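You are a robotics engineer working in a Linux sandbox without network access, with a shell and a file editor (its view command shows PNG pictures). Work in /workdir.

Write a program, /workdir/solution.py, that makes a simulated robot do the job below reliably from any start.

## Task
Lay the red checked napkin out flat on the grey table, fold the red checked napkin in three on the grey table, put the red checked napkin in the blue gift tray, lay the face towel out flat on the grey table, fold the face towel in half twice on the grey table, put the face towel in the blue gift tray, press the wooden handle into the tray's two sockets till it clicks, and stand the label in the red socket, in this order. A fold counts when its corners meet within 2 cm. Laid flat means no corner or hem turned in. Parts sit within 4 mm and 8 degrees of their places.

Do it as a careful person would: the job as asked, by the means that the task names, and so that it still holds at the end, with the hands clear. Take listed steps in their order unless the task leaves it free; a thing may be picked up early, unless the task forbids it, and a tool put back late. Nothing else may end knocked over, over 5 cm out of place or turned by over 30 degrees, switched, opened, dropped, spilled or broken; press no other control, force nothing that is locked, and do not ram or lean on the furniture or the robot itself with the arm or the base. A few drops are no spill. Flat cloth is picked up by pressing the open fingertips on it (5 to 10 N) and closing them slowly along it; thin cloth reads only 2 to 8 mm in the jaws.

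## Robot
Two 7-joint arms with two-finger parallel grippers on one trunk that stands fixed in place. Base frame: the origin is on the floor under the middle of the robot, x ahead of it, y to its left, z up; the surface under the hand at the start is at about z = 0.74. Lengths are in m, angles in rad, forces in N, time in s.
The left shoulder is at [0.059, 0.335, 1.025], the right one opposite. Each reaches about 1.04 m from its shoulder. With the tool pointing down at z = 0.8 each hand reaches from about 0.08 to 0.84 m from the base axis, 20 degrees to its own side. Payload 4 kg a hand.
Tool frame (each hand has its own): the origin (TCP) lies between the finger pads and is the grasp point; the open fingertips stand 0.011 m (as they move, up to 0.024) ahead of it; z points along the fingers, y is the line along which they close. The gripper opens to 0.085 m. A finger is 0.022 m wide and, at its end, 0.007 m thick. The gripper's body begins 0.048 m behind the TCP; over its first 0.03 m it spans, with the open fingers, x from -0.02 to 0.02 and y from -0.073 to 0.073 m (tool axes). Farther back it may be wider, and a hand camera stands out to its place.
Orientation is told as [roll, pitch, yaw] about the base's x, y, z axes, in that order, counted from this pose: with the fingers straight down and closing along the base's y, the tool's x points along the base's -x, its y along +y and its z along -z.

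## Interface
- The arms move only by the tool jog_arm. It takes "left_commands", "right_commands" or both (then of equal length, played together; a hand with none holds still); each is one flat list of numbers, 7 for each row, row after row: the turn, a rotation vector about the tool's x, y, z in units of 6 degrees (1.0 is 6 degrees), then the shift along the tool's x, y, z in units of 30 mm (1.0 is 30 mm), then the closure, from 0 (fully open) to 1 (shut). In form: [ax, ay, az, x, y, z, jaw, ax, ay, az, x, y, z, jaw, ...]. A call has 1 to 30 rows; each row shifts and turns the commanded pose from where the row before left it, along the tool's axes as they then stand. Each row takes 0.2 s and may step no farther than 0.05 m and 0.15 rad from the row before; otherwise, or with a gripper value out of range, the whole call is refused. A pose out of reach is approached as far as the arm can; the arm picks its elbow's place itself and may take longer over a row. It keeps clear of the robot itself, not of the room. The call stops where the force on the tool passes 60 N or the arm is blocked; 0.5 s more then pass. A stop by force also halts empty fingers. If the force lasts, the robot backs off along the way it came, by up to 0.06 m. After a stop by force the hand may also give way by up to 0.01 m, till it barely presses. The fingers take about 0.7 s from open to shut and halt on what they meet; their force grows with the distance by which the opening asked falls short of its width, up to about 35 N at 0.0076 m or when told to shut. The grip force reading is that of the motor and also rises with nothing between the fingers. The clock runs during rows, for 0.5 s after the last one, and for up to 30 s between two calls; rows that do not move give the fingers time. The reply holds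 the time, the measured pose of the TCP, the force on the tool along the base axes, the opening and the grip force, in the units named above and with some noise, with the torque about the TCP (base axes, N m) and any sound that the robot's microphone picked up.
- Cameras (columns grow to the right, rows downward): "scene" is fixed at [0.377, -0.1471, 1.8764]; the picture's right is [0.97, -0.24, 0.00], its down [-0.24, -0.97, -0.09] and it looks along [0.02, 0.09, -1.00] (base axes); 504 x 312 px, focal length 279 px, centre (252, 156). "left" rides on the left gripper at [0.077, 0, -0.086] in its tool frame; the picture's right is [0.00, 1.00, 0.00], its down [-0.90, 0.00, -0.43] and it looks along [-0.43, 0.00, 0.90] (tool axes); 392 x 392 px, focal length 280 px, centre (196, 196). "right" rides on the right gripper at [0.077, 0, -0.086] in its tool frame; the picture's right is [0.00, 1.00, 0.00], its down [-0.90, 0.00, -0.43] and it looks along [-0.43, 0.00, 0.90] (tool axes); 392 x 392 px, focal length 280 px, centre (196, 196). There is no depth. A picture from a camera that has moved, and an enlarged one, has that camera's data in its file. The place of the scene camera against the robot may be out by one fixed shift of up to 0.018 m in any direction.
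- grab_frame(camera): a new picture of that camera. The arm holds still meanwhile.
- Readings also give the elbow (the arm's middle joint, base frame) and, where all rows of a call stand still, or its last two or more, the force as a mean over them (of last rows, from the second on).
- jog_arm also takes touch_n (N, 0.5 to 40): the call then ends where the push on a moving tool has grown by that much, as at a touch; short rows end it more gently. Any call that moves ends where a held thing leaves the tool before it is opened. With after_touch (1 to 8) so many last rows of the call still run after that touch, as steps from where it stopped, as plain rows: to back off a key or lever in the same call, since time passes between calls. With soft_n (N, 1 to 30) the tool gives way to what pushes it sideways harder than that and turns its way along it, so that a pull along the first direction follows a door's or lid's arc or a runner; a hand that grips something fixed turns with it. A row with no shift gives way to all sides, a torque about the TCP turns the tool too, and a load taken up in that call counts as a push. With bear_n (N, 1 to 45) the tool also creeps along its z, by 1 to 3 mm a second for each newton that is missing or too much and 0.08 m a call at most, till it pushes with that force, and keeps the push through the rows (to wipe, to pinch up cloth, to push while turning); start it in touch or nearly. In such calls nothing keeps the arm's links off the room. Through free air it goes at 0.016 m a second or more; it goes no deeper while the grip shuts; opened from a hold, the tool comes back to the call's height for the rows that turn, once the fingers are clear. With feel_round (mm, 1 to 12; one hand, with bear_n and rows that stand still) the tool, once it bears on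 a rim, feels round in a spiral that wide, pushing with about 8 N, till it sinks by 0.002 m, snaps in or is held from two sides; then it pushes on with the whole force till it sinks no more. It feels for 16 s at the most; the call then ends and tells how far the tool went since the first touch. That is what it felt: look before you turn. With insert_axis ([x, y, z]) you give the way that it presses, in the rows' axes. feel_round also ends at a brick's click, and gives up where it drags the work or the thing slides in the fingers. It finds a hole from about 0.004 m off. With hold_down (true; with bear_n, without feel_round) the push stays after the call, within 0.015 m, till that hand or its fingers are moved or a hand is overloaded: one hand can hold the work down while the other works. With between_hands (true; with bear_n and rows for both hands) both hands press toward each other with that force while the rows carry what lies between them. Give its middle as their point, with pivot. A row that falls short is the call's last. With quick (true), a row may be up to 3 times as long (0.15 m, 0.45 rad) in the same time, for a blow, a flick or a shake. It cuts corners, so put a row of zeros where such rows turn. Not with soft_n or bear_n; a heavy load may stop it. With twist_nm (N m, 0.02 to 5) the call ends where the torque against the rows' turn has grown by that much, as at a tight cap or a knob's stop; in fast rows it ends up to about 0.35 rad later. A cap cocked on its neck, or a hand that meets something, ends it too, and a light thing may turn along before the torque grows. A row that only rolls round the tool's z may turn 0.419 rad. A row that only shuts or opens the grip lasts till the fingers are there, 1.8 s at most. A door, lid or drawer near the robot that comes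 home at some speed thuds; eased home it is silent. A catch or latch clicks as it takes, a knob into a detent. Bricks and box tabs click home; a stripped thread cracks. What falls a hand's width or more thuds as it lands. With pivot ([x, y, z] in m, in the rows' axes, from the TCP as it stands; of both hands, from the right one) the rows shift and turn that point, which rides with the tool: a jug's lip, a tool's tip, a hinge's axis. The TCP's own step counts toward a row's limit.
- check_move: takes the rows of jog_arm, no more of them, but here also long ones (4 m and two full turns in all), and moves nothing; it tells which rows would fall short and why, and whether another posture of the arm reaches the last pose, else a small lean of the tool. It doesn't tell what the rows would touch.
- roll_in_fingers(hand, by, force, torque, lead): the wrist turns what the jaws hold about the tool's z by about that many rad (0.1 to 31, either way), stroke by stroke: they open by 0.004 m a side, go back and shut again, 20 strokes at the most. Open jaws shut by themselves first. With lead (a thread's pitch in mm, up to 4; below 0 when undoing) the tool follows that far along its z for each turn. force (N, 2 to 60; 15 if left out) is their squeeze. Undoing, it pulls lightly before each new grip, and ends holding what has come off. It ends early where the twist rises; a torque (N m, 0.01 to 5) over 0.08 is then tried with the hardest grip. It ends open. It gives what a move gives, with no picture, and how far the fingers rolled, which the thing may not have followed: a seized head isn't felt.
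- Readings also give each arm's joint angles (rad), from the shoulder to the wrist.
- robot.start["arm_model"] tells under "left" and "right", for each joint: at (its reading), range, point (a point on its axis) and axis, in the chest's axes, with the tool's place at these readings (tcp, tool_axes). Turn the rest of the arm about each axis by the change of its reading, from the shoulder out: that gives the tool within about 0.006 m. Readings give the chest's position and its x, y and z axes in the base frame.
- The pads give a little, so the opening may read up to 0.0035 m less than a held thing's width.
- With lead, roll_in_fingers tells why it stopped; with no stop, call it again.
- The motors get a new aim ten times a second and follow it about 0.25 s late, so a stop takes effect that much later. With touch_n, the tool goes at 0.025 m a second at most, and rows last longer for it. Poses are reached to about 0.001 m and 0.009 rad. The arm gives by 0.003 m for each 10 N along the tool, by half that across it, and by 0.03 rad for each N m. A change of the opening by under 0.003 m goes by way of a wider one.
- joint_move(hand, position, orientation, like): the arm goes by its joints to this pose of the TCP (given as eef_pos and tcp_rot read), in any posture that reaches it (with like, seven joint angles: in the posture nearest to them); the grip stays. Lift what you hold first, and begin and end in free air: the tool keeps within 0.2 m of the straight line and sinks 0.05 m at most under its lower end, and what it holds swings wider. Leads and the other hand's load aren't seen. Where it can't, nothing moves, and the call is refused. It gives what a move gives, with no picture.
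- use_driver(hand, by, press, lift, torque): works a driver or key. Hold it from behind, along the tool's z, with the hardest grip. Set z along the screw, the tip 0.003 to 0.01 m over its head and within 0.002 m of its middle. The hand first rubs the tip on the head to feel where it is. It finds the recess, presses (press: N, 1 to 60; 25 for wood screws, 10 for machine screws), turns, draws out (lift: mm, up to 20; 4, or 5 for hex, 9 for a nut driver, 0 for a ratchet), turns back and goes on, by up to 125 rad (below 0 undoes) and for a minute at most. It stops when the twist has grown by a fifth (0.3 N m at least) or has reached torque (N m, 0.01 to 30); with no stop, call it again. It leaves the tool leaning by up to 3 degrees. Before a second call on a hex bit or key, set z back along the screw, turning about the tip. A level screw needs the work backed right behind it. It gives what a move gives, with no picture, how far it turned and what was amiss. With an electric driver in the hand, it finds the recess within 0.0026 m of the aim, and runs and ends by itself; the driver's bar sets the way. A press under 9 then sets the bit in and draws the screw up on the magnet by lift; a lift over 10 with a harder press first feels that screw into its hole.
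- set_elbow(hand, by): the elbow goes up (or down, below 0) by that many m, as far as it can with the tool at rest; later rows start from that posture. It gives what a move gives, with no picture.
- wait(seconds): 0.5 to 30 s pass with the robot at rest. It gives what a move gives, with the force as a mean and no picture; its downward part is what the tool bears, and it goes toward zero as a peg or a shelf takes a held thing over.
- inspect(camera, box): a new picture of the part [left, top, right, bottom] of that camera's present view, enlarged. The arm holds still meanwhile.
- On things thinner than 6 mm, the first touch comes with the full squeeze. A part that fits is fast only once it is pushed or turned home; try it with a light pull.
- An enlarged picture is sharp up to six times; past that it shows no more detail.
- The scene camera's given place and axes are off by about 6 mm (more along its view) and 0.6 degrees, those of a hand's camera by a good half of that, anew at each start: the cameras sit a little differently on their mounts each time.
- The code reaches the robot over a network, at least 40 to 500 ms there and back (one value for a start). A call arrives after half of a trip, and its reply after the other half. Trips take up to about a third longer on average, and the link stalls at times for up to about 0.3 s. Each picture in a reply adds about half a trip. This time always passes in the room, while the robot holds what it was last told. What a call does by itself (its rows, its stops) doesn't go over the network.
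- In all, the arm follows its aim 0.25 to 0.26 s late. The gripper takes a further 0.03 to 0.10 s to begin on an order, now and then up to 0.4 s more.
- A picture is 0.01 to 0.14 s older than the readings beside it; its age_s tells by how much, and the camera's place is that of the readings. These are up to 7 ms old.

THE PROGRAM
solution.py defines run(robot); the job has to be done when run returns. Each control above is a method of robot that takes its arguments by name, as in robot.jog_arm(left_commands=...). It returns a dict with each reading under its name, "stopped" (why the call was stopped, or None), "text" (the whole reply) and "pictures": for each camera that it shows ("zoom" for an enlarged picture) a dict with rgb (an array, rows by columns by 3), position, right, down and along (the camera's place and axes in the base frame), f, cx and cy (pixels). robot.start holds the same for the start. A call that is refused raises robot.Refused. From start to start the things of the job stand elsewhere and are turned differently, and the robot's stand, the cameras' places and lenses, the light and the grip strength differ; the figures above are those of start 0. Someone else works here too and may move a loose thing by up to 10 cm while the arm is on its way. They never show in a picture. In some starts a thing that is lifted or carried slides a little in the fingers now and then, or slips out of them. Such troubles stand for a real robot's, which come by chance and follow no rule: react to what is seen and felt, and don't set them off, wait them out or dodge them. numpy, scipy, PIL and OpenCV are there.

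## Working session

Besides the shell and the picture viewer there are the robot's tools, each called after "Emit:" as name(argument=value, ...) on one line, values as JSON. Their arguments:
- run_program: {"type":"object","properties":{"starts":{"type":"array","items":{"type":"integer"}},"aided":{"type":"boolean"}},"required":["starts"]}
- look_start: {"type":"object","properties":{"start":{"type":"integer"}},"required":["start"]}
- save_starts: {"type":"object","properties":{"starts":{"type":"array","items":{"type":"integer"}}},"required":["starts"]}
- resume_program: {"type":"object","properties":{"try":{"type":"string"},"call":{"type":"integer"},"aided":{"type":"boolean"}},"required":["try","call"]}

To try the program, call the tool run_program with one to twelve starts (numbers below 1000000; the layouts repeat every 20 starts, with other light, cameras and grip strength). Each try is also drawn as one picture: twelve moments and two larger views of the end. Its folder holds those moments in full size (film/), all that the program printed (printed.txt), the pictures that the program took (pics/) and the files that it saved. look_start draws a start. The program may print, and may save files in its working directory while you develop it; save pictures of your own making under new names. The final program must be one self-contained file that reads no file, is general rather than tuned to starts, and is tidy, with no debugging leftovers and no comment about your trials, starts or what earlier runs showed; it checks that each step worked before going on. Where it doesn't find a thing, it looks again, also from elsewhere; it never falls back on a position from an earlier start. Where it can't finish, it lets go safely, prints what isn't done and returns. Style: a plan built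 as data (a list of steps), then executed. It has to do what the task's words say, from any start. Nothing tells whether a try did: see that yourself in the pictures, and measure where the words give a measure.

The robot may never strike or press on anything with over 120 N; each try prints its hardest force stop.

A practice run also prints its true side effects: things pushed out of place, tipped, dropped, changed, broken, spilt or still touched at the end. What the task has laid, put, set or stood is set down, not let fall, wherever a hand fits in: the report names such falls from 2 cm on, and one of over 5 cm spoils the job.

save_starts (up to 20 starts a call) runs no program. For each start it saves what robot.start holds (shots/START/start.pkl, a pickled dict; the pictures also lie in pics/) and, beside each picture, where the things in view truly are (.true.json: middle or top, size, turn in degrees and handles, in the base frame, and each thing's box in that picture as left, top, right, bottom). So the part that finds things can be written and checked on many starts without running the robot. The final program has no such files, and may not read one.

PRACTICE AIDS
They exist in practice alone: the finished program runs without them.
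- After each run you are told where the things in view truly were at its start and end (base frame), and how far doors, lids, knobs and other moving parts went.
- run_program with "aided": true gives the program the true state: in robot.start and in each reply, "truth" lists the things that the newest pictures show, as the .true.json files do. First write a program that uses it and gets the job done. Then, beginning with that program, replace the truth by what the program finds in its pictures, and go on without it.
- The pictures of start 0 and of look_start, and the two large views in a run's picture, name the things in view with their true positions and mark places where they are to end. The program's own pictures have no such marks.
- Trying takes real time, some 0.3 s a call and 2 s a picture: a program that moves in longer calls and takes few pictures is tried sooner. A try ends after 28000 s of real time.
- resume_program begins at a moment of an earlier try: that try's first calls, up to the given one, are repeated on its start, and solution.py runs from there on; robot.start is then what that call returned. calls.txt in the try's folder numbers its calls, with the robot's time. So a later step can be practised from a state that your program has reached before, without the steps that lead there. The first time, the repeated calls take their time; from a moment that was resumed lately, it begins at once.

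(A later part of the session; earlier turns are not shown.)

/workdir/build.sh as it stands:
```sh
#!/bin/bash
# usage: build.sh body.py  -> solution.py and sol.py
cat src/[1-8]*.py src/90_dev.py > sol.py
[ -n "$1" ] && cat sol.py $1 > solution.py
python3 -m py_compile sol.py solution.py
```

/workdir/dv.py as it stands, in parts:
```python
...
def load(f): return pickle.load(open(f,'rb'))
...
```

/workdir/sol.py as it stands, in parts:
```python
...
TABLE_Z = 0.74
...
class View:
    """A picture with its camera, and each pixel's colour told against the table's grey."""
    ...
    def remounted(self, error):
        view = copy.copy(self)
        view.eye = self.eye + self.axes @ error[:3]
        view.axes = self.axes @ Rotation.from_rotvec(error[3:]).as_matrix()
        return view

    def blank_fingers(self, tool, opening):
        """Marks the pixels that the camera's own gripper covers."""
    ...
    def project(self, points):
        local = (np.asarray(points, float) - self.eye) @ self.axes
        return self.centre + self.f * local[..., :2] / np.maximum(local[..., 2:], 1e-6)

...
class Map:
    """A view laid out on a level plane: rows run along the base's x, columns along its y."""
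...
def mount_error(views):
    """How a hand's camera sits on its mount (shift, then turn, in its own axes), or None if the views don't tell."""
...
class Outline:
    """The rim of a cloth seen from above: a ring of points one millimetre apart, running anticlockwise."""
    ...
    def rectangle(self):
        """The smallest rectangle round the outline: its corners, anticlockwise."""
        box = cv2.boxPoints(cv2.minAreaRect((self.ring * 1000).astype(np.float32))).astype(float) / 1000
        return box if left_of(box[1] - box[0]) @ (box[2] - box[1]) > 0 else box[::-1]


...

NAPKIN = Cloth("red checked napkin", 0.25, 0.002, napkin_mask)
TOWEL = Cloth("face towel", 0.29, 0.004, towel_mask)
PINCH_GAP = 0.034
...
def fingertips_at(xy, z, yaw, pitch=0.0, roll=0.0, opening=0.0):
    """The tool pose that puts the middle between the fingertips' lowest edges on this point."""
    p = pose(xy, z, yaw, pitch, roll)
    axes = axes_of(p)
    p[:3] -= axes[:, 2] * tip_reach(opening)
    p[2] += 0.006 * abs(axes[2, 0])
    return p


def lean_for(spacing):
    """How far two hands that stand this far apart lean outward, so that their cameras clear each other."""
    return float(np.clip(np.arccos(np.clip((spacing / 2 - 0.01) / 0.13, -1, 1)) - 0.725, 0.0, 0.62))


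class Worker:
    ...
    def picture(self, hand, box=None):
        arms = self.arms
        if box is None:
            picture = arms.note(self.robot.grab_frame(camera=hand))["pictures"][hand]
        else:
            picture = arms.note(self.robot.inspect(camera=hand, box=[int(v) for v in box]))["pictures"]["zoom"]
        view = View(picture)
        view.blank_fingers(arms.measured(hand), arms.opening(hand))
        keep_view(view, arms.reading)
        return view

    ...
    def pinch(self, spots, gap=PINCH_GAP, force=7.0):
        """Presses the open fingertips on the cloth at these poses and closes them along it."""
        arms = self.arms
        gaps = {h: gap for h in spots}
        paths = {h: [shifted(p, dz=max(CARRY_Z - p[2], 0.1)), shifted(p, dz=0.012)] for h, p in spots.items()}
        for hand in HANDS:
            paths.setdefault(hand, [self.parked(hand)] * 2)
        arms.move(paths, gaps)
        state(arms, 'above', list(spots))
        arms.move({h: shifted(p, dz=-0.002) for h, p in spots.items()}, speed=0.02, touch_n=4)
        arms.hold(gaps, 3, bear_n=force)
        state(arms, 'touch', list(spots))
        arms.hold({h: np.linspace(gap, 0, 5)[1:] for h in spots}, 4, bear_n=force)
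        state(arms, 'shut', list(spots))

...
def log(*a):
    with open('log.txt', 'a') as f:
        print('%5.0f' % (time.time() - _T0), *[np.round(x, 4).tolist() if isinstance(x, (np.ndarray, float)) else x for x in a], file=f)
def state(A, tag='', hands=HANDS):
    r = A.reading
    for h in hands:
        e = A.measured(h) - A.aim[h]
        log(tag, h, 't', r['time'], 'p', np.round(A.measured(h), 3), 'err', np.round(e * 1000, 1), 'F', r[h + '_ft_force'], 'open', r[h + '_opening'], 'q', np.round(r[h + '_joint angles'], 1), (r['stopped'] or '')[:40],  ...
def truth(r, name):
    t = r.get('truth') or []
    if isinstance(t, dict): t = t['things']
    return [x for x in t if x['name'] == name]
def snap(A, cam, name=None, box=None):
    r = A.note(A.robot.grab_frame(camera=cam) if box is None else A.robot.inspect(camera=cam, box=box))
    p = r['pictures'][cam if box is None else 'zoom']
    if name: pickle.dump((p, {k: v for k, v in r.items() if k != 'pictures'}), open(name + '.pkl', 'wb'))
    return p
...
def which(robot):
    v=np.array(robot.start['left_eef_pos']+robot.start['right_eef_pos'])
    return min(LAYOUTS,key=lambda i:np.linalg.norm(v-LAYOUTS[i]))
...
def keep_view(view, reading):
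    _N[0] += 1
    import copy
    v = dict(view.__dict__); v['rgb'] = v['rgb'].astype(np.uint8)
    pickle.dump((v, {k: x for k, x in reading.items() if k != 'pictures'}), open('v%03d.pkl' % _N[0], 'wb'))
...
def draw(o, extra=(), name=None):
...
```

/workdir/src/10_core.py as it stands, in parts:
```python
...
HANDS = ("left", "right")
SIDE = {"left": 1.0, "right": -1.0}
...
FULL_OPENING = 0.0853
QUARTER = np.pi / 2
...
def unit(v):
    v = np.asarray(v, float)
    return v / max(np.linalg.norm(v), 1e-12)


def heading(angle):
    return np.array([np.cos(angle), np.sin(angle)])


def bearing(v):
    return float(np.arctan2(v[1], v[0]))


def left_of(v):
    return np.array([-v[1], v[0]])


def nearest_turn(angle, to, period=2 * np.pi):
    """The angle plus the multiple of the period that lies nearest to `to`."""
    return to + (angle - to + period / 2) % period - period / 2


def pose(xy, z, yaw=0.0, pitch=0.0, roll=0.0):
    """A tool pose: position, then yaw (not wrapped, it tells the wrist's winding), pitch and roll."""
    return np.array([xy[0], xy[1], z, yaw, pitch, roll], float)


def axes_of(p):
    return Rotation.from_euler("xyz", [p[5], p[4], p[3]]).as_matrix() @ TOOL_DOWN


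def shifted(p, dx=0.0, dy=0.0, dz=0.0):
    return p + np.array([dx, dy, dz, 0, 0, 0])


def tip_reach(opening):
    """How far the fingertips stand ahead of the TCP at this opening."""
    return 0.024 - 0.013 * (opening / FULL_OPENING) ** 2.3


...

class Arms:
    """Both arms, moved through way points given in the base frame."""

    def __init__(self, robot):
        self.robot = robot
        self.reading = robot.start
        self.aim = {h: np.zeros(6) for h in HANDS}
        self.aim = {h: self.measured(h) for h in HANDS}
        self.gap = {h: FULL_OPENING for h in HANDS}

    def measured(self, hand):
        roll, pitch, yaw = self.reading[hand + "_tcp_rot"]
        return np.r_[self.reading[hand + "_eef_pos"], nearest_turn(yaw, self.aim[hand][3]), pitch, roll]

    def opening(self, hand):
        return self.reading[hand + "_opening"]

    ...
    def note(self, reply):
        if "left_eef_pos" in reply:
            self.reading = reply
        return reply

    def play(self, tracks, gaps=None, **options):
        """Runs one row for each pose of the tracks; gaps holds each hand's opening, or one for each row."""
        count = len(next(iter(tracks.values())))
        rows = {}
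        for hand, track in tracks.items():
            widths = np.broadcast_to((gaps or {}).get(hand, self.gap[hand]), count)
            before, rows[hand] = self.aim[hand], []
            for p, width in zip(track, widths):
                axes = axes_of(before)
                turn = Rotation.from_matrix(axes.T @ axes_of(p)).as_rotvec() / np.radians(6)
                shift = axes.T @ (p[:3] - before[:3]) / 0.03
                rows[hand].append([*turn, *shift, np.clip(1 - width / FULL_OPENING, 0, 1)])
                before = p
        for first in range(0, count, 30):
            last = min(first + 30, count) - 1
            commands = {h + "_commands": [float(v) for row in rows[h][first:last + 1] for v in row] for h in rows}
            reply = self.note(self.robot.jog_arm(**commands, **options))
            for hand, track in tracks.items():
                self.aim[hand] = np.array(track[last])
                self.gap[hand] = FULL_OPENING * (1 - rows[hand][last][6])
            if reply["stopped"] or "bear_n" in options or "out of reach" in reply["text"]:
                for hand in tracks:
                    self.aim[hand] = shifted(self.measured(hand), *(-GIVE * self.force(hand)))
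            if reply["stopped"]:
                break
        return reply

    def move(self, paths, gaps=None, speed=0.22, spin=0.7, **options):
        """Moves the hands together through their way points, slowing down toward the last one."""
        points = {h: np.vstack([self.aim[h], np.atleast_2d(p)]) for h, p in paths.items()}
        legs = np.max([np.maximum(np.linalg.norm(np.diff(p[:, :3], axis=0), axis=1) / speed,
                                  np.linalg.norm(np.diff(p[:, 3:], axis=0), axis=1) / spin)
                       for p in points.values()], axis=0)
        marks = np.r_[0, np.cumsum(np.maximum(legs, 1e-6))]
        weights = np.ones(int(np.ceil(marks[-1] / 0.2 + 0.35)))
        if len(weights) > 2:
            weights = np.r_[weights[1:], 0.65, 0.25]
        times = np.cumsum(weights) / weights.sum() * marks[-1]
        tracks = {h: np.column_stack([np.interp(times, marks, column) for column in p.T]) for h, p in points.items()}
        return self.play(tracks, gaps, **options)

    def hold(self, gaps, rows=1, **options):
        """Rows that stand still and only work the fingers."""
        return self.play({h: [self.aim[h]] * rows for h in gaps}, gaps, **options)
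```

```bash
cd /workdir && python3 - <<'EOF'
s=open('src/10_core.py').read()
a=s.index('class Arms:'); 
s=s[:a]+'''class Reach:
    """What one arm can reach, judged by where its wrist would be."""

    def __init__(self, start, hand):
        model = start["arm_model"][hand]
        points = np.array(model["point"] + [model["tcp"]]) @ np.array(start["chest axes"]) + start["chest position"]
        self.side = SIDE[hand]
        self.shoulder = points[1]
        self.upper, self.fore, self.hand = np.linalg.norm(np.diff(points[[1, 3, 5, 7]], axis=0), axis=1)

    def to_wrist(self, p):
        return p[:3] - self.hand * axes_of(p)[:, 2] - self.shoulder

    def shortfall(self, p):
        """Above zero where the elbow or the wrist would come too near the end of its range."""
        line = self.to_wrist(p)
        span = np.linalg.norm(line)
        dip = np.arccos(np.clip((span ** 2 + self.fore ** 2 - self.upper ** 2) / (2 * span * self.fore), -1, 1))
        slope = np.arcsin(line[2] / span) - dip
        forearm = np.r_[np.cos(slope) * unit(line[:2]), np.sin(slope)]
        bend = np.arccos(np.clip(forearm @ axes_of(p)[:, 2], -1, 1))
        return max(span - (self.upper + self.fore - 0.02), 0.29 - span, 0.3 * (bend - 1.9))

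    def can_wind(self, p):
        return 0.1 < self.side * (p[3] - bearing(self.to_wrist(p))) < 5.7

    def leaned(self, p):
        """The pose, with the tool leaned as far as it takes to bring it within reach."""
        p = p.copy()
        for _ in range(12):
            short = self.shortfall(p)
            if short <= 1e-4:
                break
            slope = np.array([self.shortfall(p + 1e-3 * np.eye(6)[k]) - short for k in (4, 5)]) / 1e-3
            p[4:] -= unit(slope) * min(0.1, short / max(np.linalg.norm(slope), 1e-6))
        return p


'''+s[a:]
s=s.replace('''        self.gap = {h: FULL_OPENING for h in HANDS}
''','''        self.gap = {h: FULL_OPENING for h in HANDS}
        self.reach = {h: Reach(robot.start, h) for h in HANDS}
''')
a=s.index('    def move('); b=s.index('    def hold(')
s=s[:a]+'''    def move(self, paths, gaps=None, speed=0.22, spin=0.7, **options):
        """Moves the hands together through their way points, leaning them where reach asks for it."""
        def durations(points):
            legs = [np.maximum(np.linalg.norm(np.diff(p[:, :3], axis=0), axis=1) / speed,
                               np.linalg.norm(np.diff(p[:, 3:], axis=0), axis=1) / spin) for p in points.values()]
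            return np.r_[0, np.cumsum(np.maximum(np.max(legs, axis=0), 1e-6))]

        def sampled(points, marks, times):
            return {h: np.column_stack([np.interp(times, marks, column) for column in p.T]) for h, p in points.items()}

        points = {h: np.vstack([self.aim[h], np.atleast_2d(p)]) for h, p in paths.items()}
        marks = durations(points)
        points = sampled(points, marks, np.union1d(marks, np.arange(0, marks[-1], 0.04 / speed)))
        points = {h: np.array([p[0]] + [self.reach[h].leaned(q) for q in p[1:]]) for h, p in points.items()}
        marks = durations(points)
        weights = np.ones(int(np.ceil(marks[-1] / 0.2 + 0.35)))
        if len(weights) > 2:
            weights = np.r_[weights[1:], 0.65, 0.25]
        return self.play(sampled(points, marks, np.cumsum(weights) / weights.sum() * marks[-1]), gaps, **options)

'''+s[b:]
s=s.replace('''            if reply["stopped"]:
                break
''','''            if reply["stopped"] or "out of reach" in reply["text"]:
                log('STOP', reply["stopped"], [l[:260] for l in reply["text"].split("\\n") if "out of reach" in l], {h: np.round(self.aim[h], 3).tolist() for h in tracks})
                break
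''')
open('src/10_core.py','w').write(s)
EOF
cat > src/40_room.py <<'EOF'


# ------------------------------------------------------- things on the table

class Block:
    """An upright box on the table; its length runs along `angle`."""

    def __init__(self, middle, angle, length, width, top):
        self.middle, self.angle = np.array(middle[:2], float), angle
        self.length, self.width, self.top = length, width, top

    def local(self, xy):
        return (np.asarray(xy) - self.middle) @ np.array([heading(self.angle), heading(self.angle + QUARTER)]).T

    def at(self, along, across=0.0):
        return self.middle + along * heading(self.angle) + across * heading(self.angle + QUARTER)

    def distance(self, points):
        beyond = np.c_[np.abs(self.local(points[:, :2])) - [self.length / 2, self.width / 2], points[:, 2] - self.top]
        return np.linalg.norm(np.maximum(beyond, 0), axis=1)


def hand_spheres(p, opening):
    """Balls (middle, radius) that together cover the gripper, its camera and the wrist."""
    balls = [(0, 0, z, 0.046) for z in (-0.11, -0.15, -0.19, -0.23, -0.27)] + [(0.085, 0, -0.1, 0.03), (0.05, 0, -0.11, 0.025)]
    for side in (1, -1):
        balls += [(0, side * (opening / 2 + 0.002), 0.008, 0.012), (0, side * (opening / 2 + 0.008), -0.015, 0.015),
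                  (0, side * (opening / 2 + 0.014), -0.04, 0.02), (0, side * 0.045, -0.068, 0.028)]
    balls = np.array(balls)
    return p[:3] + balls[:, :3] @ axes_of(p).T, balls[:, 3]


def clearance(p, opening, blocks):
    middles, radii = hand_spheres(p, opening)
    return min([(block.distance(middles) - radii).min() for block in blocks], default=1.0)
EOF
cat > src/50_cloth.py <<'EOF'


# ------------------------------------------------------------ cloth handling

class Cloth:
    def __init__(self, name, side, thickness, mask):
        self.name, self.side, self.thickness, self.mask = name, side, thickness, mask


NAPKIN = Cloth("red checked napkin", 0.25, 0.002, napkin_mask)
TOWEL = Cloth("face towel", 0.29, 0.004, towel_mask)
CARRY_Z = 0.96
V = dict(gap=0.034, margin=0.003, drop=0.006, let=0.04, press=0)


def fingertips_at(xy, z, yaw, pitch=0.0, roll=0.0, opening=0.0):
    """The tool pose that puts the middle between the fingertips' lowest edges on this point."""
    p = pose(xy, z, yaw, pitch, roll)
    axes = axes_of(p)
    p[:3] -= axes[:, 2] * tip_reach(opening)
    p[2] += 0.006 * abs(axes[2, 0])
    return p


def camera_over(xy, z, yaw=0.0, pitch=0.0, roll=0.0):
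    """The tool pose at this height whose camera has this spot of the table in the clear middle of its picture."""
    p = pose(xy, z, yaw, pitch, roll)
    eye, ray = axes_of(p) @ [0.077, 0, -0.086], axes_of(p) @ [-0.24, 0, 0.97]
    return shifted(p, *-(eye + ray * (TABLE_Z - z - eye[2]) / ray[2])[:2])


def lean_for(spacing):
    """How far two hands that stand this far apart lean outward, so that their cameras clear each other."""
    return float(np.clip(np.arccos(np.clip((spacing / 2 - 0.01) / 0.13, -1, 1)) - 0.725, 0.0, 0.62))


def other(hand):
    return HANDS[1 - HANDS.index(hand)]


class Worker:
    def __init__(self, robot):
        self.arms = Arms(robot)
        self.robot = robot
        self.mount = {h: np.zeros(6) for h in HANDS}
        self.blocks = {}

    def picture(self, hand, box=None):
        arms = self.arms
        if box is None:
            picture = arms.note(self.robot.grab_frame(camera=hand))["pictures"][hand]
        else:
            picture = arms.note(self.robot.inspect(camera=hand, box=[int(v) for v in box]))["pictures"]["zoom"]
        view = View(picture).remounted(self.mount[hand])
        view.blank_fingers(arms.measured(hand), arms.opening(hand))
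        keep_view(view, arms.reading)
        return view

    def parked(self, hand):
        return pose((0.42, 0.40), 1.08, 0.8, 0.1) if hand == "left" else pose((0.42, -0.45), 1.08, -0.8, 0.1)

    def calibrate(self, hand):
        side, views = SIDE[hand], []
        middle = np.array([0.46, 0.13 + 0.06 * side])
        for dx, dy, z, yaw, pitch in ((0, -0.12, 1.05, 0.1, 0), (0, 0.1, 1.03, 0.1, 0), (0, 0, 0.96, 0.1, -0.3), (0.1, 0, 1.0, 1.57, 0.5),
                                      (-0.08, 0, 1.0, 1.57, 0.5), (0, 0, 0.96, 3.14, 0.6), (0, 0.1, 1.03, 3.14, 0), (0, -0.12, 1.05, 3.14, 0)):
            self.arms.move({hand: camera_over(middle + [dx, dy], z, yaw * side, pitch), other(hand): self.parked(other(hand))})
            self.robot.wait(seconds=0.5)
            views.append(self.picture(hand))
        error = mount_error(views)
        if error is not None:
            self.mount[hand] += error

    def look_at_cloth(self, cloth, hand, xy, z=1.12):
        self.arms.move({hand: camera_over(xy, z), other(hand): self.parked(other(hand))}, {h: FULL_OPENING for h in HANDS})
        view = self.picture(hand)
        m = Map(view, TABLE_Z + cloth.thickness, (0.25, 0.85), (xy[1] - 0.36, xy[1] + 0.36))
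        outline = Outline(m, cloth.mask(m))
        pixels = view.project(np.c_[outline.ring, np.full(len(outline.ring), m.z)])
        low, high = pixels.min(0) - 22, pixels.max(0) + 22
        half = min((high - low).max() / 2, 196)
        middle = np.clip((low + high) / 2, half, 392 - half)
        view = self.picture(hand, [*(middle - half), *(middle + half)])
        low, high = outline.ring.min(0) - 0.045, outline.ring.max(0) + 0.045
        m = Map(view, m.z, (low[0], high[0]), (low[1], high[1]))
        return Outline(m, cloth.mask(m))

    def can_pinch(self, hand, p):
        reach = self.arms.reach[hand]
        return (reach.can_wind(p) and max(reach.shortfall(p), reach.shortfall(shifted(p, dz=0.05))) <= 0
                and clearance(p, V['gap'], self.blocks.values()) > 0.004)

    def one_hand_grip(self, cloth, point, inward):
        """The easiest hand and pose to pinch the rim here with fingers that close across it, or None."""
        spot = point + inward * (V['gap'] / 2 + V['margin'])
        for pitch in (0.0, 0.25, -0.25, 0.45, -0.45):
            for hand in HANDS if spot[1] > -0.1 else HANDS[::-1]:
                first = nearest_turn(bearing(inward) + QUARTER, SIDE[hand] * QUARTER, np.pi)
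                for yaw in (first, first + SIDE[hand] * np.pi):
                    p = fingertips_at(spot, TABLE_Z + cloth.thickness, yaw, pitch, opening=V['gap'])
                    if self.can_pinch(hand, p):
                        return {hand: p}
        return None

    def pair(self, middle, z, turn, spacing, opening=0.0, roll=0.0):
        """Poses for two hands side by side, whose fingers close along `turn`."""
        return {h: fingertips_at(middle + SIDE[h] * spacing / 2 * heading(turn + QUARTER), z, turn + SIDE[h] * QUARTER,
                                 lean_for(spacing), SIDE[h] * roll, opening) for h in HANDS}

    def two_hand_grip(self, cloth, ends, inward):
        """Middle, turn and spacing for two hands that pinch this stretch of hem at its ends, or None."""
        a, b = (p + inward * (V['gap'] / 2 + V['margin']) for p in ends)
        first = nearest_turn(bearing(a - b) - QUARTER, 0.2, np.pi)
        for turn in (first, first - np.sign(first) * np.pi):
            grip = ((a + b) / 2, turn, np.linalg.norm(a - b))
            poses = self.pair(grip[0], TABLE_Z + cloth.thickness, *grip[1:], V['gap'])
            if abs(turn) < 1.95 and all(self.can_pinch(h, p) for h, p in poses.items()):
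                return grip
        return None

    def pinch(self, spots, force=7.0):
        """Presses the open fingertips on the cloth at these poses and closes them along it."""
        arms = self.arms
        gap = V['gap']
        gaps = {h: gap for h in spots}
        paths = {h: [shifted(p, dz=max(CARRY_Z - p[2], 0.1)), shifted(p, dz=0.012)] for h, p in spots.items()}
        for hand in HANDS:
            paths.setdefault(hand, [self.parked(hand)] * 2)
        arms.move(paths, gaps)
        arms.move({h: shifted(p, dz=-0.002) for h, p in spots.items()}, speed=0.02, touch_n=4)
        arms.hold(gaps, 3, bear_n=force)
        state(arms, 'touch', list(spots))
        arms.hold({h: np.linspace(gap, 0, 5)[1:] for h in spots}, 4, bear_n=force)
        state(arms, 'shut', list(spots))
        arms.move({h: shifted(arms.aim[h], dz=0.03) for h in spots}, speed=0.05)
        state(arms, 'lifted', list(spots))
        return all(arms.opening(h) > 0.0006 for h in spots)

    def let_go(self, hands):
        arms = self.arms
        arms.hold({h: V['let'] for h in hands})
        arms.move({h: shifted(arms.aim[h], dz=max(0.0, 0.9 - arms.aim[h][2])) for h in hands})

    def hang_and_lay(self, cloth, grip):
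        """Lifts the cloth by one point of its rim, shakes it out and draws it along the table."""
        arms = self.arms
        hand, = grip
        if not self.pinch(grip):
            self.let_go([hand])
            return None
        here = arms.aim[hand]
        yaw = SIDE[hand] * np.pi * (abs(here[3]) > QUARTER)
        length = cloth.side * 1.41 - 0.025
        top = TABLE_Z + length + 0.025
        start = fingertips_at((0.44, -0.25), top, yaw)
        arms.move({hand: [shifted(here, dz=0.15), np.r_[here[:2] * 0.7 + start[:2] * 0.3, start[2], (here[3] + yaw) / 2, 0, 0], start]}, speed=0.18)
        state(arms, 'hang', [hand])
        if arms.opening(hand) > 0.0006:
            arms.play({hand: [shifted(arms.aim[hand], dz=d) for d in (-0.02, 0, -0.07, 0, -0.07, 0, 0)]}, quick=True) if V.get('shake') else 0
        snap(arms, 'scene')
        if arms.opening(hand) > 0.0006:
            arms.move({hand: [fingertips_at((0.44, -0.22 + length * np.sin(t)), TABLE_Z + 0.014 + (length + 0.01) * (1 - t / QUARTER), yaw)
                              for t in np.linspace(0, QUARTER, 6)[1:]]}, speed=0.14)
        held = arms.opening(hand) > 0.0006
        self.let_go([hand])
        return np.array([0.0, -1.0]) if held else None

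    def spread_and_lay(self, cloth, grip):
        """Lifts the cloth by two points of one hem and draws it over the table's edge onto the table."""
        arms = self.arms
        middle, turn, spacing = grip
        if not self.pinch(self.pair(middle, TABLE_Z + cloth.thickness, turn, spacing, V['gap'])):
            self.let_go(HANDS)
            return None
        top = TABLE_Z + np.hypot(cloth.side, cloth.side - spacing)
        y = -0.125 if spacing > 0.18 else -0.09
        stations = [(middle + (np.array([0.42, y]) - middle) * t * t, TABLE_Z + 0.08 + (top - TABLE_Z - 0.08) * min(1, 1.5 * t), turn * (1 - t), 0)
                    for t in np.linspace(0, 1, 7)]
        stations += [((0.245, y), top, 0, 0.3)]
        self.carry(stations, spacing, speed=0.18)
        state(arms, 'hang')
        snap(arms, 'scene')
        end = 0.615
        self.carry([((0.26, y), TABLE_Z + 0.16, 0, 0.4), ((0.36, y), TABLE_Z + 0.08, 0, 0.2), ((end - 0.06, y), TABLE_Z + 0.04, 0, 0),
                    ((end, y), TABLE_Z + 0.02, 0, 0), ((end, y), TABLE_Z + cloth.thickness + V['drop'], 0, 0)], spacing, speed=0.12)
        state(arms, 'down')
        snap(arms, 'left')
        if V['press']:
            arms.hold({h: 0 for h in HANDS}, 3, bear_n=V['press'])
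            arms.hold({h: np.linspace(0, V['gap'], 4)[1:] for h in HANDS}, 3)
        else:
            arms.hold({h: V['let'] for h in HANDS})
        snap(arms, 'left')
        arms.move({h: shifted(arms.aim[h], dz=0.12) for h in HANDS})
        return np.array([-1.0, 0.0])

    def carry(self, stations, spacing, **options):
        poses = [self.pair(np.array(xy), z, turn, spacing, roll=roll) for xy, z, turn, roll in stations]
        return self.arms.move({h: [p[h] for p in poses] for h in HANDS}, **options)

    def best_edge(self, cloth, outline, trail):
        if trail is None:
            return None
        options = []
        far = (outline.ring @ trail).max()
        for corner in outline.corners:
            for k, (run, length) in enumerate(zip(corner.runs, corner.lengths)):
                if corner.squareness < 0.2 or not 0.11 < length < cloth.side + 0.02:
                    continue
                way = unit(run[-1] - corner.at)
                ends = [corner.at + way * 0.015, corner.at + way * (length - 0.015)]
                partner = max([c.squareness for c in outline.corners if np.linalg.norm(c.at - run[-1]) < 0.02], default=0)
                lag = max(0, far - corner.at @ trail - 0.02)
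                score = length * np.sqrt(corner.squareness) * (1 + 0.3 * partner) * max(0.45, 1 - 5 * lag)
                options.append((score, ends, left_of(way) * (1, -1)[k]))
        for score, ends, inward in sorted(options, key=lambda o: -o[0]):
            grip = self.two_hand_grip(cloth, ends, inward)
            log('edge', score, ends[0], ends[1], grip is not None)
            if grip and score > 0.075:
                draw(outline, ends, 'o')
                return grip
        return None

    def best_tip(self, cloth, outline, trail):
        def worth(corner):
            if trail is None:
                return corner.squareness + 5 * (outline.middle - corner.at) @ corner.inward
            return corner.squareness + 12 * corner.at @ trail
        for corner in sorted(outline.corners, key=worth, reverse=True):
            grip = self.one_hand_grip(cloth, corner.at, corner.inward)
            if grip:
                draw(outline, [corner.at], 'o')
                return grip
EOF
cat > body.py <<'EOF'
def set_blocks(W,r):
    for t in r['truth']['things'] if isinstance(r['truth'],dict) else r['truth']:
        if t['name'] in ('trimmings holder','tray handle','label','gift tray','woven caddy'):
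            W.blocks[t['name']]=Block(t['centre'],np.radians(t['yaw']),t['size'][0],t['size'][1],t['foot_top_z'][1])
def push_holder(W):
    A=W.arms
    H=truth(W.robot.start,'trimmings holder')[0]; c=np.array(H['centre'][:2]); a=np.radians(H['yaw'])+QUARTER
    goal=np.array([0.76,-0.11])
    at=lambda c,a,back,z=0.747: fingertips_at(c-heading(a)*(0.031+back),z,a,-0.5,0,FULL_OPENING)
    A.move({'right':[at(c,a,0.02,0.98),at(c,a,0.02)],'left':[W.parked('left')]*2})
    goal[1]=c[1]+np.clip(goal[1]-c[1],-0.3*(goal[0]-c[0]),0.3*(goal[0]-c[0]))
    A.move({'right':[at(c,a,0),at(goal,0,0)]},speed=0.06,spin=0.2); state(A,'pushed',['right'])
    A.move({'right':[at(goal,0,0.03),at(goal,0,0.08,0.95)]})
    set_blocks(W,W.robot.start)
    snap(A,'scene'); set_blocks(W,A.reading)
VARS=[dict(gap=0.034,margin=0.003,drop=0.006,let=0.04,press=0),dict(gap=0.024,margin=0.003,drop=0.006,let=0.04,press=0),
      dict(gap=0.034,margin=0.007,drop=0.002,let=0.04,press=3),dict(gap=0.024,margin=0.007,drop=0.012,let=0.04,press=0)]
def run(robot):
    W=Worker(robot); A=W.arms; k=which(robot)
    for h in HANDS: W.calibrate(h)
    push_holder(W)
    cloth=TOWEL if k in (0,1,2,4) else NAPKIN
    V.update(VARS[k%4]); V['shake']=1
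    o=W.look_at_cloth(cloth,'left',(0.62,0.22) if cloth is TOWEL else (0.42,0.22),1.05)
    trail=None
    for it in range(7):
        grip=W.best_edge(cloth,o,trail)
        if grip: t=W.spread_and_lay(cloth,grip)
        else: t=W.hang_and_lay(cloth,W.best_tip(cloth,o,trail))
        if t is not None: trail=t
        if trail is None: o=W.look_at_cloth(cloth,'left',(0.5,0.1))
        else: o=W.look_at_cloth(cloth,'right',(0.47,-0.1))
        box=o.rectangle(); log('area',o.area,'box',np.linalg.norm(box-np.roll(box,1,0),axis=1)[:2],o.whole,[t['size'] for t in truth(A.reading,cloth.name)])
    draw(o,[],'o')
EOF
./build.sh body.py; python3 -c "
import json,glob
T=json.load(open(glob.glob('shots/9/pics/*scene.true.json')[0]))
T=T['things'] if isinstance(T,dict) else T
for t in T: print(t)"
```

```text
{'name': 'red checked napkin', 'centre': [0.409, 0.225, 0.765], 'corners': [[0.475, 0.277, 0.744], [0.411, 0.294, 0.773], [0.357, 0.166, 0.748], [0.432, 0.151, 0.749]], 'top_z': 0.803, 'box': [150, 147, 189, 187]}
{'name': 'grey table', 'top': [0.605, -0.1, 0.74], 'size': [1.28, 0.65], 'yaw': -90.0}
{'name': 'blue gift tray', 'top': [0.5, -0.415, 0.743], 'size': [0.182, 0.34], 'yaw': -90.0}
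{'name': 'face towel', 'centre': [0.636, 0.224, 0.762], 'corners': [[0.74, 0.33, 0.756], [0.622, 0.333, 0.75], [0.538, 0.156, 0.751], [0.715, 0.103, 0.743]], 'top_z': 0.803, 'box': [127, 58, 204, 128]}
{'name': 'label', 'centre': [0.52, 0.059, 0.79], 'size': [0.05, 0.005, 0.09], 'yaw': -75.0, 'tilt': 2, 'foot_top_z': [0.744, 0.836], 'box': [208, 128, 225, 133]}
{'name': 'tray handle', 'centre': [0.559, -0.095, 0.819], 'size': [0.235, 0.007, 0.147], 'yaw': -75.0, 'tilt': 3, 'foot_top_z': [0.745, 0.892], 'box': [230, 106, 306, 129]}
{'name': 'woven table mat', 'centre': [0.403, 0.247, 0.741], 'size': [0.19, 0.19, 0.003], 'yaw': -97.0, 'tilt': 0, 'foot_top_z': [0.74, 0.743], 'box': [126, 138, 193, 202]}
{'name': 'woven table mat', 'centre': [0.633, 0.237, 0.741], 'size': [0.19, 0.19, 0.003], 'yaw': -92.0, 'tilt': 0, 'foot_top_z': [0.74, 0.743], 'box': [132, 94, 192, 127]}
{'name': 'trimmings holder', 'centre': [0.556, -0.071, 0.752], 'size': [0.313, 0.05, 0.024], 'yaw': -75.0, 'tilt': 0, 'foot_top_z': [0.74, 0.764], 'box': [209, 100, 309, 141]}
{'name': 'gift tray', 'centre': [0.492, -0.415, 0.769], 'size': [0.246, 0.37, 0.058], 'yaw': -90.0, 'tilt': 0, 'foot_top_z': [0.74, 0.797], 'box': [329, 80, 412, 165]}
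{'name': 'woven caddy', 'centre': [0.84, 0.39, 0.795], 'size': [0.214, 0.109, 0.11], 'yaw': -86.0, 'tilt': 0, 'foot_top_z': [0.74, 0.85], 'box': [60, 0, 148, 49]}
```

```bash
cd /workdir && sed -i "s/    set_blocks(W,W.robot.start)/    W.blocks['woven caddy']=Block((0.84,0.39),QUARTER,0.22,0.12,0.85); set_blocks(W,W.robot.start)/" body.py && ./build.sh body.py
```

```text
(no output)
```

Emit:
run_program(starts=[0,1,2,3,4,5,6,7,8,9,10,11], aided=true)

```text
start 0: the program crashed; ended at 133 s after 70 calls; force stops 0; side effects: none; picture: runs/012_start0/film.png
truly, at the start (base frame, m): red checked napkin middle [0.412, 0.218, 0.767]; grey table top [0.605, -0.1, 0.74], turned -90.0 degrees; blue gift tray top [0.5, -0.415, 0.743], turned -90.0 degrees; face towel middle [0.636, 0.221, 0.76]; label middle [0.584, 0.062, 0.79], turned -76.0 degrees; tray handle middle [0.62, -0.093, 0.819], turned -76.0 degrees; woven table mat middle [0.394, 0.215, 0.741], turned -89.0 degrees; woven table mat middle [0.631, 0.247, 0.741], turned -86.0 degrees; trimmings holder middle [0.617, -0.069, 0.752], turned -76.0 degrees; gift tray middle [0.492, -0.415, 0.769], turned -90.0 degrees
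truly, at the end (base frame, m): red checked napkin middle [0.413, 0.221, 0.764]; grey table top [0.605, -0.1, 0.74], turned -90.0 degrees; blue gift tray top [0.5, -0.415, 0.743], turned -90.0 degrees; face towel middle [0.449, 0.03, 0.752]; label middle [0.761, 0.041, 0.79], turned -90.0 degrees; tray handle middle [0.758, -0.117, 0.818], turned -90.0 degrees; woven table mat middle [0.394, 0.215, 0.741], turned -89.0 degrees; woven table mat middle [0.631, 0.247, 0.741], turned -86.0 degrees
Traceback (most recent call last):
  File "solution.py", line 797, in run
    box=o.rectangle(); log('area',o.area,'box',np.linalg.norm(box-np.roll(box,1,0),axis=1)[:2],o.whole,[t['size'] for t in truth(A.reading,cloth.name)])
                                                                                                        ~^^^^^^^^
KeyError: 'size'

start 1: the program crashed; ended at 114 s after 68 calls; force stops 0; side effects: none; picture: runs/012_start1/film.png
truly, at the start (base frame, m): red checked napkin middle [0.41, 0.22, 0.767]; grey table top [0.605, -0.1, 0.74], turned -90.0 degrees; blue gift tray top [0.5, -0.415, 0.743], turned -90.0 degrees; face towel middle [0.636, 0.224, 0.761]; label middle [0.631, 0.026, 0.79], turned -80.0 degrees; tray handle middle [0.655, -0.131, 0.819], turned -80.0 degrees; woven table mat middle [0.403, 0.22, 0.741], turned -96.0 degrees; woven table mat middle [0.625, 0.217, 0.741], turned -93.0 degrees; gift tray middle [0.492, -0.415, 0.769], turned -90.0 degrees; trimmings holder middle [0.654, -0.107, 0.752], turned -80.0 degrees
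truly, at the end (base frame, m): red checked napkin middle [0.41, 0.22, 0.767]; grey table top [0.605, -0.1, 0.74], turned -90.0 degrees; blue gift tray top [0.5, -0.415, 0.743], turned -90.0 degrees; face towel middle [0.671, 0.063, 0.759]; label middle [0.759, 0.026, 0.79], turned -89.0 degrees; tray handle middle [0.757, -0.131, 0.818], turned -90.0 degrees; gift tray middle [0.492, -0.415, 0.769], turned -90.0 degrees; woven table mat middle [0.403, 0.22, 0.741], turned -96.0 degrees; woven table mat middle [0.625, 0.217, 0.741], turned -93.0 degrees
Traceback (most recent call last):
  File "solution.py", line 797, in run
    box=o.rectangle(); log('area',o.area,'box',np.linalg.norm(box-np.roll(box,1,0),axis=1)[:2],o.whole,[t['size'] for t in truth(A.reading,cloth.name)])
                                                                                                        ~^^^^^^^^
KeyError: 'size'

start 2: the program crashed; ended at 129 s after 68 calls; force stops 0; side effects: none; picture: runs/012_start2/film.png
truly, at the start (base frame, m): red checked napkin middle [0.416, 0.217, 0.766]; grey table top [0.605, -0.1, 0.74], turned -90.0 degrees; blue gift tray top [0.5, -0.415, 0.743], turned -90.0 degrees; face towel middle [0.637, 0.221, 0.759]; label middle [0.664, 0.01, 0.79], turned -66.0 degrees; tray handle middle [0.725, -0.136, 0.819], turned -66.0 degrees; gift tray middle [0.492, -0.415, 0.769], turned -90.0 degrees; woven table mat middle [0.387, 0.156, 0.741], turned -88.0 degrees; trimmings holder middle [0.719, -0.113, 0.752], turned -66.0 degrees; woven table mat middle [0.649, 0.163, 0.741], turned -98.0 degrees
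truly, at the end (base frame, m): red checked napkin middle [0.416, 0.217, 0.766]; grey table top [0.605, -0.1, 0.74], turned -90.0 degrees; blue gift tray top [0.5, -0.415, 0.743], turned -90.0 degrees; face towel middle [0.648, 0.204, 0.755]; label middle [0.747, 0.032, 0.79], turned -81.0 degrees; tray handle middle [0.768, -0.124, 0.818], turned -81.0 degrees; gift tray middle [0.492, -0.415, 0.769], turned -90.0 degrees; woven table mat middle [0.387, 0.156, 0.741], turned -88.0 degrees; woven table mat middle [0.649, 0.163, 0.741], turned -98.0 degrees
Traceback (most recent call last):
  File "solution.py", line 797, in run
    box=o.rectangle(); log('area',o.area,'box',np.linalg.norm(box-np.roll(box,1,0),axis=1)[:2],o.whole,[t['size'] for t in truth(A.reading,cloth.name)])
                                                                                                        ~^^^^^^^^
KeyError: 'size'

start 3: the program crashed; ended at 128 s after 69 calls; force stops 0; side effects: none; picture: runs/012_start3/film.png
truly, at the start (base frame, m): red checked napkin middle [0.412, 0.22, 0.768]; grey table top [0.605, -0.1, 0.74], turned -90.0 degrees; blue gift tray top [0.5, -0.415, 0.743], turned -90.0 degrees; face towel middle [0.638, 0.22, 0.76]; label middle [0.722, 0.054, 0.79], turned -98.0 degrees; tray handle middle [0.698, -0.103, 0.819], turned -98.0 degrees; woven table mat middle [0.624, 0.253, 0.741], turned -88.0 degrees; woven table mat middle [0.396, 0.236, 0.741], turned -95.0 degrees; trimmings holder middle [0.704, -0.079, 0.752], turned -98.0 degrees; gift tray middle [0.492, -0.415, 0.769], turned -90.0 degrees
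truly, at the end (base frame, m): red checked napkin middle [0.45, 0.01, 0.751]; grey table top [0.605, -0.1, 0.74], turned -90.0 degrees; blue gift tray top [0.5, -0.415, 0.743], turned -90.0 degrees; face towel middle [0.638, 0.22, 0.76]; label middle [0.761, 0.04, 0.79], turned -90.0 degrees; tray handle middle [0.757, -0.117, 0.818], turned -90.0 degrees; woven table mat middle [0.396, 0.236, 0.741], turned -95.0 degrees; woven table mat middle [0.624, 0.253, 0.741], turned -88.0 degrees
Traceback (most recent call last):
  File "solution.py", line 797, in run
    box=o.rectangle(); log('area',o.area,'box',np.linalg.norm(box-np.roll(box,1,0),axis=1)[:2],o.whole,[t['size'] for t in truth(A.reading,cloth.name)])
                                                                                                        ~^^^^^^^^
KeyError: 'size'

start 4: the program crashed; ended at 152 s after 70 calls; force stops 0; side effects: none; picture: runs/012_start4/film.png
truly, at the start (base frame, m): red checked napkin middle [0.412, 0.219, 0.768]; grey table top [0.605, -0.1, 0.74], turned -90.0 degrees; blue gift tray top [0.5, -0.415, 0.743], turned -90.0 degrees; face towel middle [0.636, 0.223, 0.76]; label middle [0.588, 0.031, 0.79], turned -76.0 degrees; tray handle middle [0.623, -0.124, 0.819], turned -76.0 degrees; trimmings holder middle [0.62, -0.1, 0.752], turned -76.0 degrees; gift tray middle [0.492, -0.415, 0.769], turned -90.0 degrees; woven table mat middle [0.398, 0.238, 0.741], turned -82.0 degrees; woven table mat middle [0.648, 0.201, 0.741], turned -81.0 degrees
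truly, at the end (base frame, m): red checked napkin middle [0.412, 0.226, 0.765]; grey table top [0.605, -0.1, 0.74], turned -90.0 degrees; blue gift tray top [0.5, -0.415, 0.743], turned -90.0 degrees; face towel middle [0.457, 0.025, 0.75]; label middle [0.762, 0.029, 0.79], turned -90.0 degrees; tray handle middle [0.759, -0.128, 0.818], turned -90.0 degrees; woven table mat middle [0.398, 0.238, 0.741], turned -82.0 degrees
Traceback (most recent call last):
  File "solution.py", line 797, in run
    box=o.rectangle(); log('area',o.area,'box',np.linalg.norm(box-np.roll(box,1,0),axis=1)[:2],o.whole,[t['size'] for t in truth(A.reading,cloth.name)])
                                                                                                        ~^^^^^^^^
KeyError: 'size'

start 5: the program crashed; ended at 136 s after 65 calls; force stops 0; side effects: none; picture: runs/012_start5/film.png
truly, at the start (base frame, m): red checked napkin middle [0.413, 0.225, 0.768]; grey table top [0.605, -0.1, 0.74], turned -90.0 degrees; blue gift tray top [0.5, -0.415, 0.743], turned -90.0 degrees; face towel middle [0.636, 0.222, 0.76]; label middle [0.663, 0.043, 0.79], turned -114.0 degrees; tray handle middle [0.597, -0.102, 0.819], turned -114.0 degrees; trimmings holder middle [0.609, -0.081, 0.752], turned -114.0 degrees; gift tray middle [0.492, -0.415, 0.769], turned -90.0 degrees; woven table mat middle [0.383, 0.155, 0.741], turned -89.0 degrees; woven table mat middle [0.595, 0.257, 0.741], turned -91.0 degrees
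truly, at the end (base frame, m): red checked napkin middle [0.412, 0.229, 0.764]; grey table top [0.605, -0.1, 0.74], turned -90.0 degrees; blue gift tray top [0.5, -0.415, 0.743], turned -90.0 degrees; face towel middle [0.634, 0.22, 0.76]; label middle [0.76, 0.023, 0.79], turned -90.0 degrees; tray handle middle [0.757, -0.135, 0.818], turned -90.0 degrees; gift tray middle [0.492, -0.415, 0.769], turned -90.0 degrees; woven table mat middle [0.383, 0.155, 0.741], turned -89.0 degrees; woven table mat middle [0.592, 0.254, 0.741], turned -91.0 degrees
Traceback (most recent call last):
  File "solution.py", line 797, in run
    box=o.rectangle(); log('area',o.area,'box',np.linalg.norm(box-np.roll(box,1,0),axis=1)[:2],o.whole,[t['size'] for t in truth(A.reading,cloth.name)])
                                                                                                        ~^^^^^^^^
KeyError: 'size'

start 6: the program crashed; ended at 136 s after 70 calls; force stops 0; side effects: none; picture: runs/012_start6/film.png
truly, at the start (base frame, m): red checked napkin middle [0.411, 0.219, 0.767]; grey table top [0.605, -0.1, 0.74], turned -90.0 degrees; blue gift tray top [0.5, -0.415, 0.743], turned -90.0 degrees; face towel middle [0.637, 0.22, 0.759]; label middle [0.555, 0.065, 0.79], turned -82.0 degrees; tray handle middle [0.575, -0.092, 0.819], turned -82.0 degrees; woven table mat middle [0.396, 0.118, 0.741], turned -82.0 degrees; trimmings holder middle [0.575, -0.068, 0.752], turned -82.0 degrees; gift tray middle [0.492, -0.415, 0.769], turned -90.0 degrees; woven table mat middle [0.654, 0.216, 0.741], turned -93.0 degrees
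truly, at the end (base frame, m): red checked napkin middle [0.449, 0.024, 0.753]; grey table top [0.605, -0.1, 0.74], turned -90.0 degrees; blue gift tray top [0.5, -0.415, 0.743], turned -90.0 degrees; face towel middle [0.637, 0.22, 0.759]; label middle [0.76, 0.032, 0.79], turned -89.0 degrees; tray handle middle [0.758, -0.126, 0.818], turned -90.0 degrees; woven table mat middle [0.396, 0.118, 0.741], turned -82.0 degrees
Traceback (most recent call last):
  File "solution.py", line 797, in run
    box=o.rectangle(); log('area',o.area,'box',np.linalg.norm(box-np.roll(box,1,0),axis=1)[:2],o.whole,[t['size'] for t in truth(A.reading,cloth.name)])
                                                                                                        ~^^^^^^^^
KeyError: 'size'

start 7: the program crashed; ended at 152 s after 69 calls; force stops 0; side effects: none; picture: runs/012_start7/film.png
truly, at the start (base frame, m): red checked napkin middle [0.401, 0.225, 0.764]; grey table top [0.605, -0.1, 0.74], turned -90.0 degrees; blue gift tray top [0.5, -0.415, 0.743], turned -90.0 degrees; face towel middle [0.636, 0.224, 0.762]; label middle [0.648, 0.065, 0.79], turned -92.0 degrees; tray handle middle [0.638, -0.094, 0.819], turned -92.0 degrees; trimmings holder middle [0.642, -0.07, 0.752], turned -92.0 degrees; woven table mat middle [0.387, 0.127, 0.741], turned -90.0 degrees; gift tray middle [0.492, -0.415, 0.769], turned -90.0 degrees; woven table mat middle [0.651, 0.221, 0.741], turned -98.0 degrees
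truly, at the end (base frame, m): red checked napkin middle [0.416, -0.004, 0.754]; grey table top [0.605, -0.1, 0.74], turned -90.0 degrees; blue gift tray top [0.5, -0.415, 0.743], turned -90.0 degrees; face towel middle [0.636, 0.224, 0.762]; label middle [0.76, 0.035, 0.79], turned -90.0 degrees; tray handle middle [0.758, -0.123, 0.818], turned -90.0 degrees; woven table mat middle [0.387, 0.127, 0.741], turned -90.0 degrees; woven table mat middle [0.651, 0.221, 0.741], turned -98.0 degrees
Traceback (most recent call last):
  File "solution.py", line 797, in run
    box=o.rectangle(); log('area',o.area,'box',np.linalg.norm(box-np.roll(box,1,0),axis=1)[:2],o.whole,[t['size'] for t in truth(A.reading,cloth.name)])
                                                                                                        ~^^^^^^^^
KeyError: 'size'

start 8: the program crashed; ended at 131 s after 70 calls; force stops 0; side effects: none; picture: runs/012_start8/film.png
truly, at the start (base frame, m): red checked napkin middle [0.41, 0.219, 0.767]; grey table top [0.605, -0.1, 0.74], turned -90.0 degrees; blue gift tray top [0.5, -0.415, 0.743], turned -90.0 degrees; face towel middle [0.633, 0.223, 0.759]; label middle [0.602, 0.057, 0.79], turned -70.0 degrees; tray handle middle [0.654, -0.093, 0.819], turned -70.0 degrees; woven table mat middle [0.401, 0.2, 0.741], turned -88.0 degrees; gift tray middle [0.492, -0.415, 0.769], turned -90.0 degrees; woven table mat middle [0.661, 0.234, 0.741], turned -92.0 degrees; trimmings holder middle [0.649, -0.069, 0.752], turned -70.0 degrees
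truly, at the end (base frame, m): red checked napkin middle [0.429, 0.039, 0.759]; grey table top [0.605, -0.1, 0.74], turned -90.0 degrees; blue gift tray top [0.5, -0.415, 0.743], turned -90.0 degrees; face towel middle [0.633, 0.223, 0.759]; label middle [0.759, 0.052, 0.79], turned -89.0 degrees; tray handle middle [0.757, -0.106, 0.818], turned -90.0 degrees; woven table mat middle [0.401, 0.2, 0.741], turned -88.0 degrees; woven table mat middle [0.661, 0.234, 0.741], turned -92.0 degrees
Traceback (most recent call last):
  File "solution.py", line 797, in run
    box=o.rectangle(); log('area',o.area,'box',np.linalg.norm(box-np.roll(box,1,0),axis=1)[:2],o.whole,[t['size'] for t in truth(A.reading,cloth.name)])
                                                                                                        ~^^^^^^^^
KeyError: 'size'

start 9: the program crashed; ended at 120 s after 66 calls; force stops 0; side effects: none; picture: runs/012_start9/film.png
truly, at the start (base frame, m): red checked napkin middle [0.409, 0.225, 0.765]; grey table top [0.605, -0.1, 0.74], turned -90.0 degrees; blue gift tray top [0.5, -0.415, 0.743], turned -90.0 degrees; face towel middle [0.636, 0.224, 0.762]; label middle [0.52, 0.059, 0.79], turned -75.0 degrees; tray handle middle [0.559, -0.095, 0.819], turned -75.0 degrees; woven table mat middle [0.403, 0.247, 0.741], turned -97.0 degrees; woven table mat middle [0.633, 0.237, 0.741], turned -92.0 degrees; trimmings holder middle [0.556, -0.071, 0.752], turned -75.0 degrees; gift tray middle [0.492, -0.415, 0.769], turned -90.0 degrees; woven caddy middle [0.84, 0.39, 0.795], turned -86.0 degrees
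truly, at the end (base frame, m): red checked napkin middle [0.404, 0.232, 0.759]; grey table top [0.605, -0.1, 0.74], turned -90.0 degrees; blue gift tray top [0.5, -0.415, 0.743], turned -90.0 degrees; face towel middle [0.636, 0.224, 0.762]; label middle [0.761, 0.035, 0.79], turned -89.0 degrees; tray handle middle [0.758, -0.123, 0.818], turned -90.0 degrees; gift tray middle [0.492, -0.415, 0.769], turned -90.0 degrees; woven table mat middle [0.403, 0.247, 0.741], turned -97.0 degrees; woven table mat middle [0.633, 0.237, 0.741], turned -92.0 degrees
Traceback (most recent call last):
  File "solution.py", line 797, in run
    box=o.rectangle(); log('area',o.area,'box',np.linalg.norm(box-np.roll(box,1,0),axis=1)[:2],o.whole,[t['size'] for t in truth(A.reading,cloth.name)])
                                                                                                        ~^^^^^^^^
KeyError: 'size'

start 10: the program crashed; ended at 130 s after 69 calls; force stops 0; side effects: none; picture: runs/012_start10/film.png
truly, at the start (base frame, m): red checked napkin middle [0.405, 0.227, 0.764]; grey table top [0.605, -0.1, 0.74], turned -90.0 degrees; blue gift tray top [0.5, -0.415, 0.743], turned -90.0 degrees; face towel middle [0.636, 0.223, 0.759]; label middle [0.565, 0.017, 0.79], turned -86.0 degrees; tray handle middle [0.572, -0.142, 0.819], turned -86.0 degrees; woven table mat middle [0.389, 0.226, 0.741], turned -94.0 degrees; trimmings holder middle [0.573, -0.117, 0.752], turned -86.0 degrees; woven table mat middle [0.643, 0.23, 0.741], turned -81.0 degrees; gift tray middle [0.492, -0.415, 0.769], turned -90.0 degrees
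truly, at the end (base frame, m): red checked napkin middle [0.424, 0.058, 0.751]; grey table top [0.605, -0.1, 0.74], turned -90.0 degrees; blue gift tray top [0.5, -0.415, 0.743], turned -90.0 degrees; face towel middle [0.636, 0.223, 0.759]; label middle [0.761, 0.022, 0.79], turned -90.0 degrees; tray handle middle [0.758, -0.135, 0.818], turned -90.0 degrees; woven table mat middle [0.389, 0.226, 0.741], turned -94.0 degrees; woven table mat middle [0.643, 0.23, 0.741], turned -81.0 degrees
Traceback (most recent call last):
  File "solution.py", line 797, in run
    box=o.rectangle(); log('area',o.area,'box',np.linalg.norm(box-np.roll(box,1,0),axis=1)[:2],o.whole,[t['size'] for t in truth(A.reading,cloth.name)])
                                                                                                        ~^^^^^^^^
KeyError: 'size'

start 11: the program crashed; ended at 133 s after 69 calls; force stops 0; side effects: none; picture: runs/012_start11/film.png
truly, at the start (base frame, m): red checked napkin middle [0.412, 0.22, 0.769]; grey table top [0.605, -0.1, 0.74], turned -90.0 degrees; blue gift tray top [0.5, -0.415, 0.743], turned -90.0 degrees; face towel middle [0.636, 0.224, 0.762]; label middle [0.628, 0.027, 0.79], turned -95.0 degrees; tray handle middle [0.611, -0.131, 0.819], turned -95.0 degrees; woven table mat middle [0.393, 0.189, 0.741], turned -97.0 degrees; gift tray middle [0.492, -0.415, 0.769], turned -90.0 degrees; woven table mat middle [0.618, 0.228, 0.741], turned -86.0 degrees; trimmings holder middle [0.616, -0.107, 0.752], turned -95.0 degrees
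truly, at the end (base frame, m): red checked napkin middle [0.415, 0.025, 0.751]; grey table top [0.605, -0.1, 0.74], turned -90.0 degrees; blue gift tray top [0.5, -0.415, 0.743], turned -90.0 degrees; face towel middle [0.636, 0.224, 0.762]; label middle [0.761, 0.023, 0.79], turned -90.0 degrees; tray handle middle [0.758, -0.135, 0.818], turned -90.0 degrees; woven table mat middle [0.393, 0.189, 0.741], turned -97.0 degrees; woven table mat middle [0.618, 0.228, 0.741], turned -86.0 degrees
Traceback (most recent call last):
  File "solution.py", line 797, in run
    box=o.rectangle(); log('area',o.area,'box',np.linalg.norm(box-np.roll(box,1,0),axis=1)[:2],o.whole,[t['size'] for t in truth(A.reading,cloth.name)])
                                                                                                        ~^^^^^^^^
KeyError: 'size'
```

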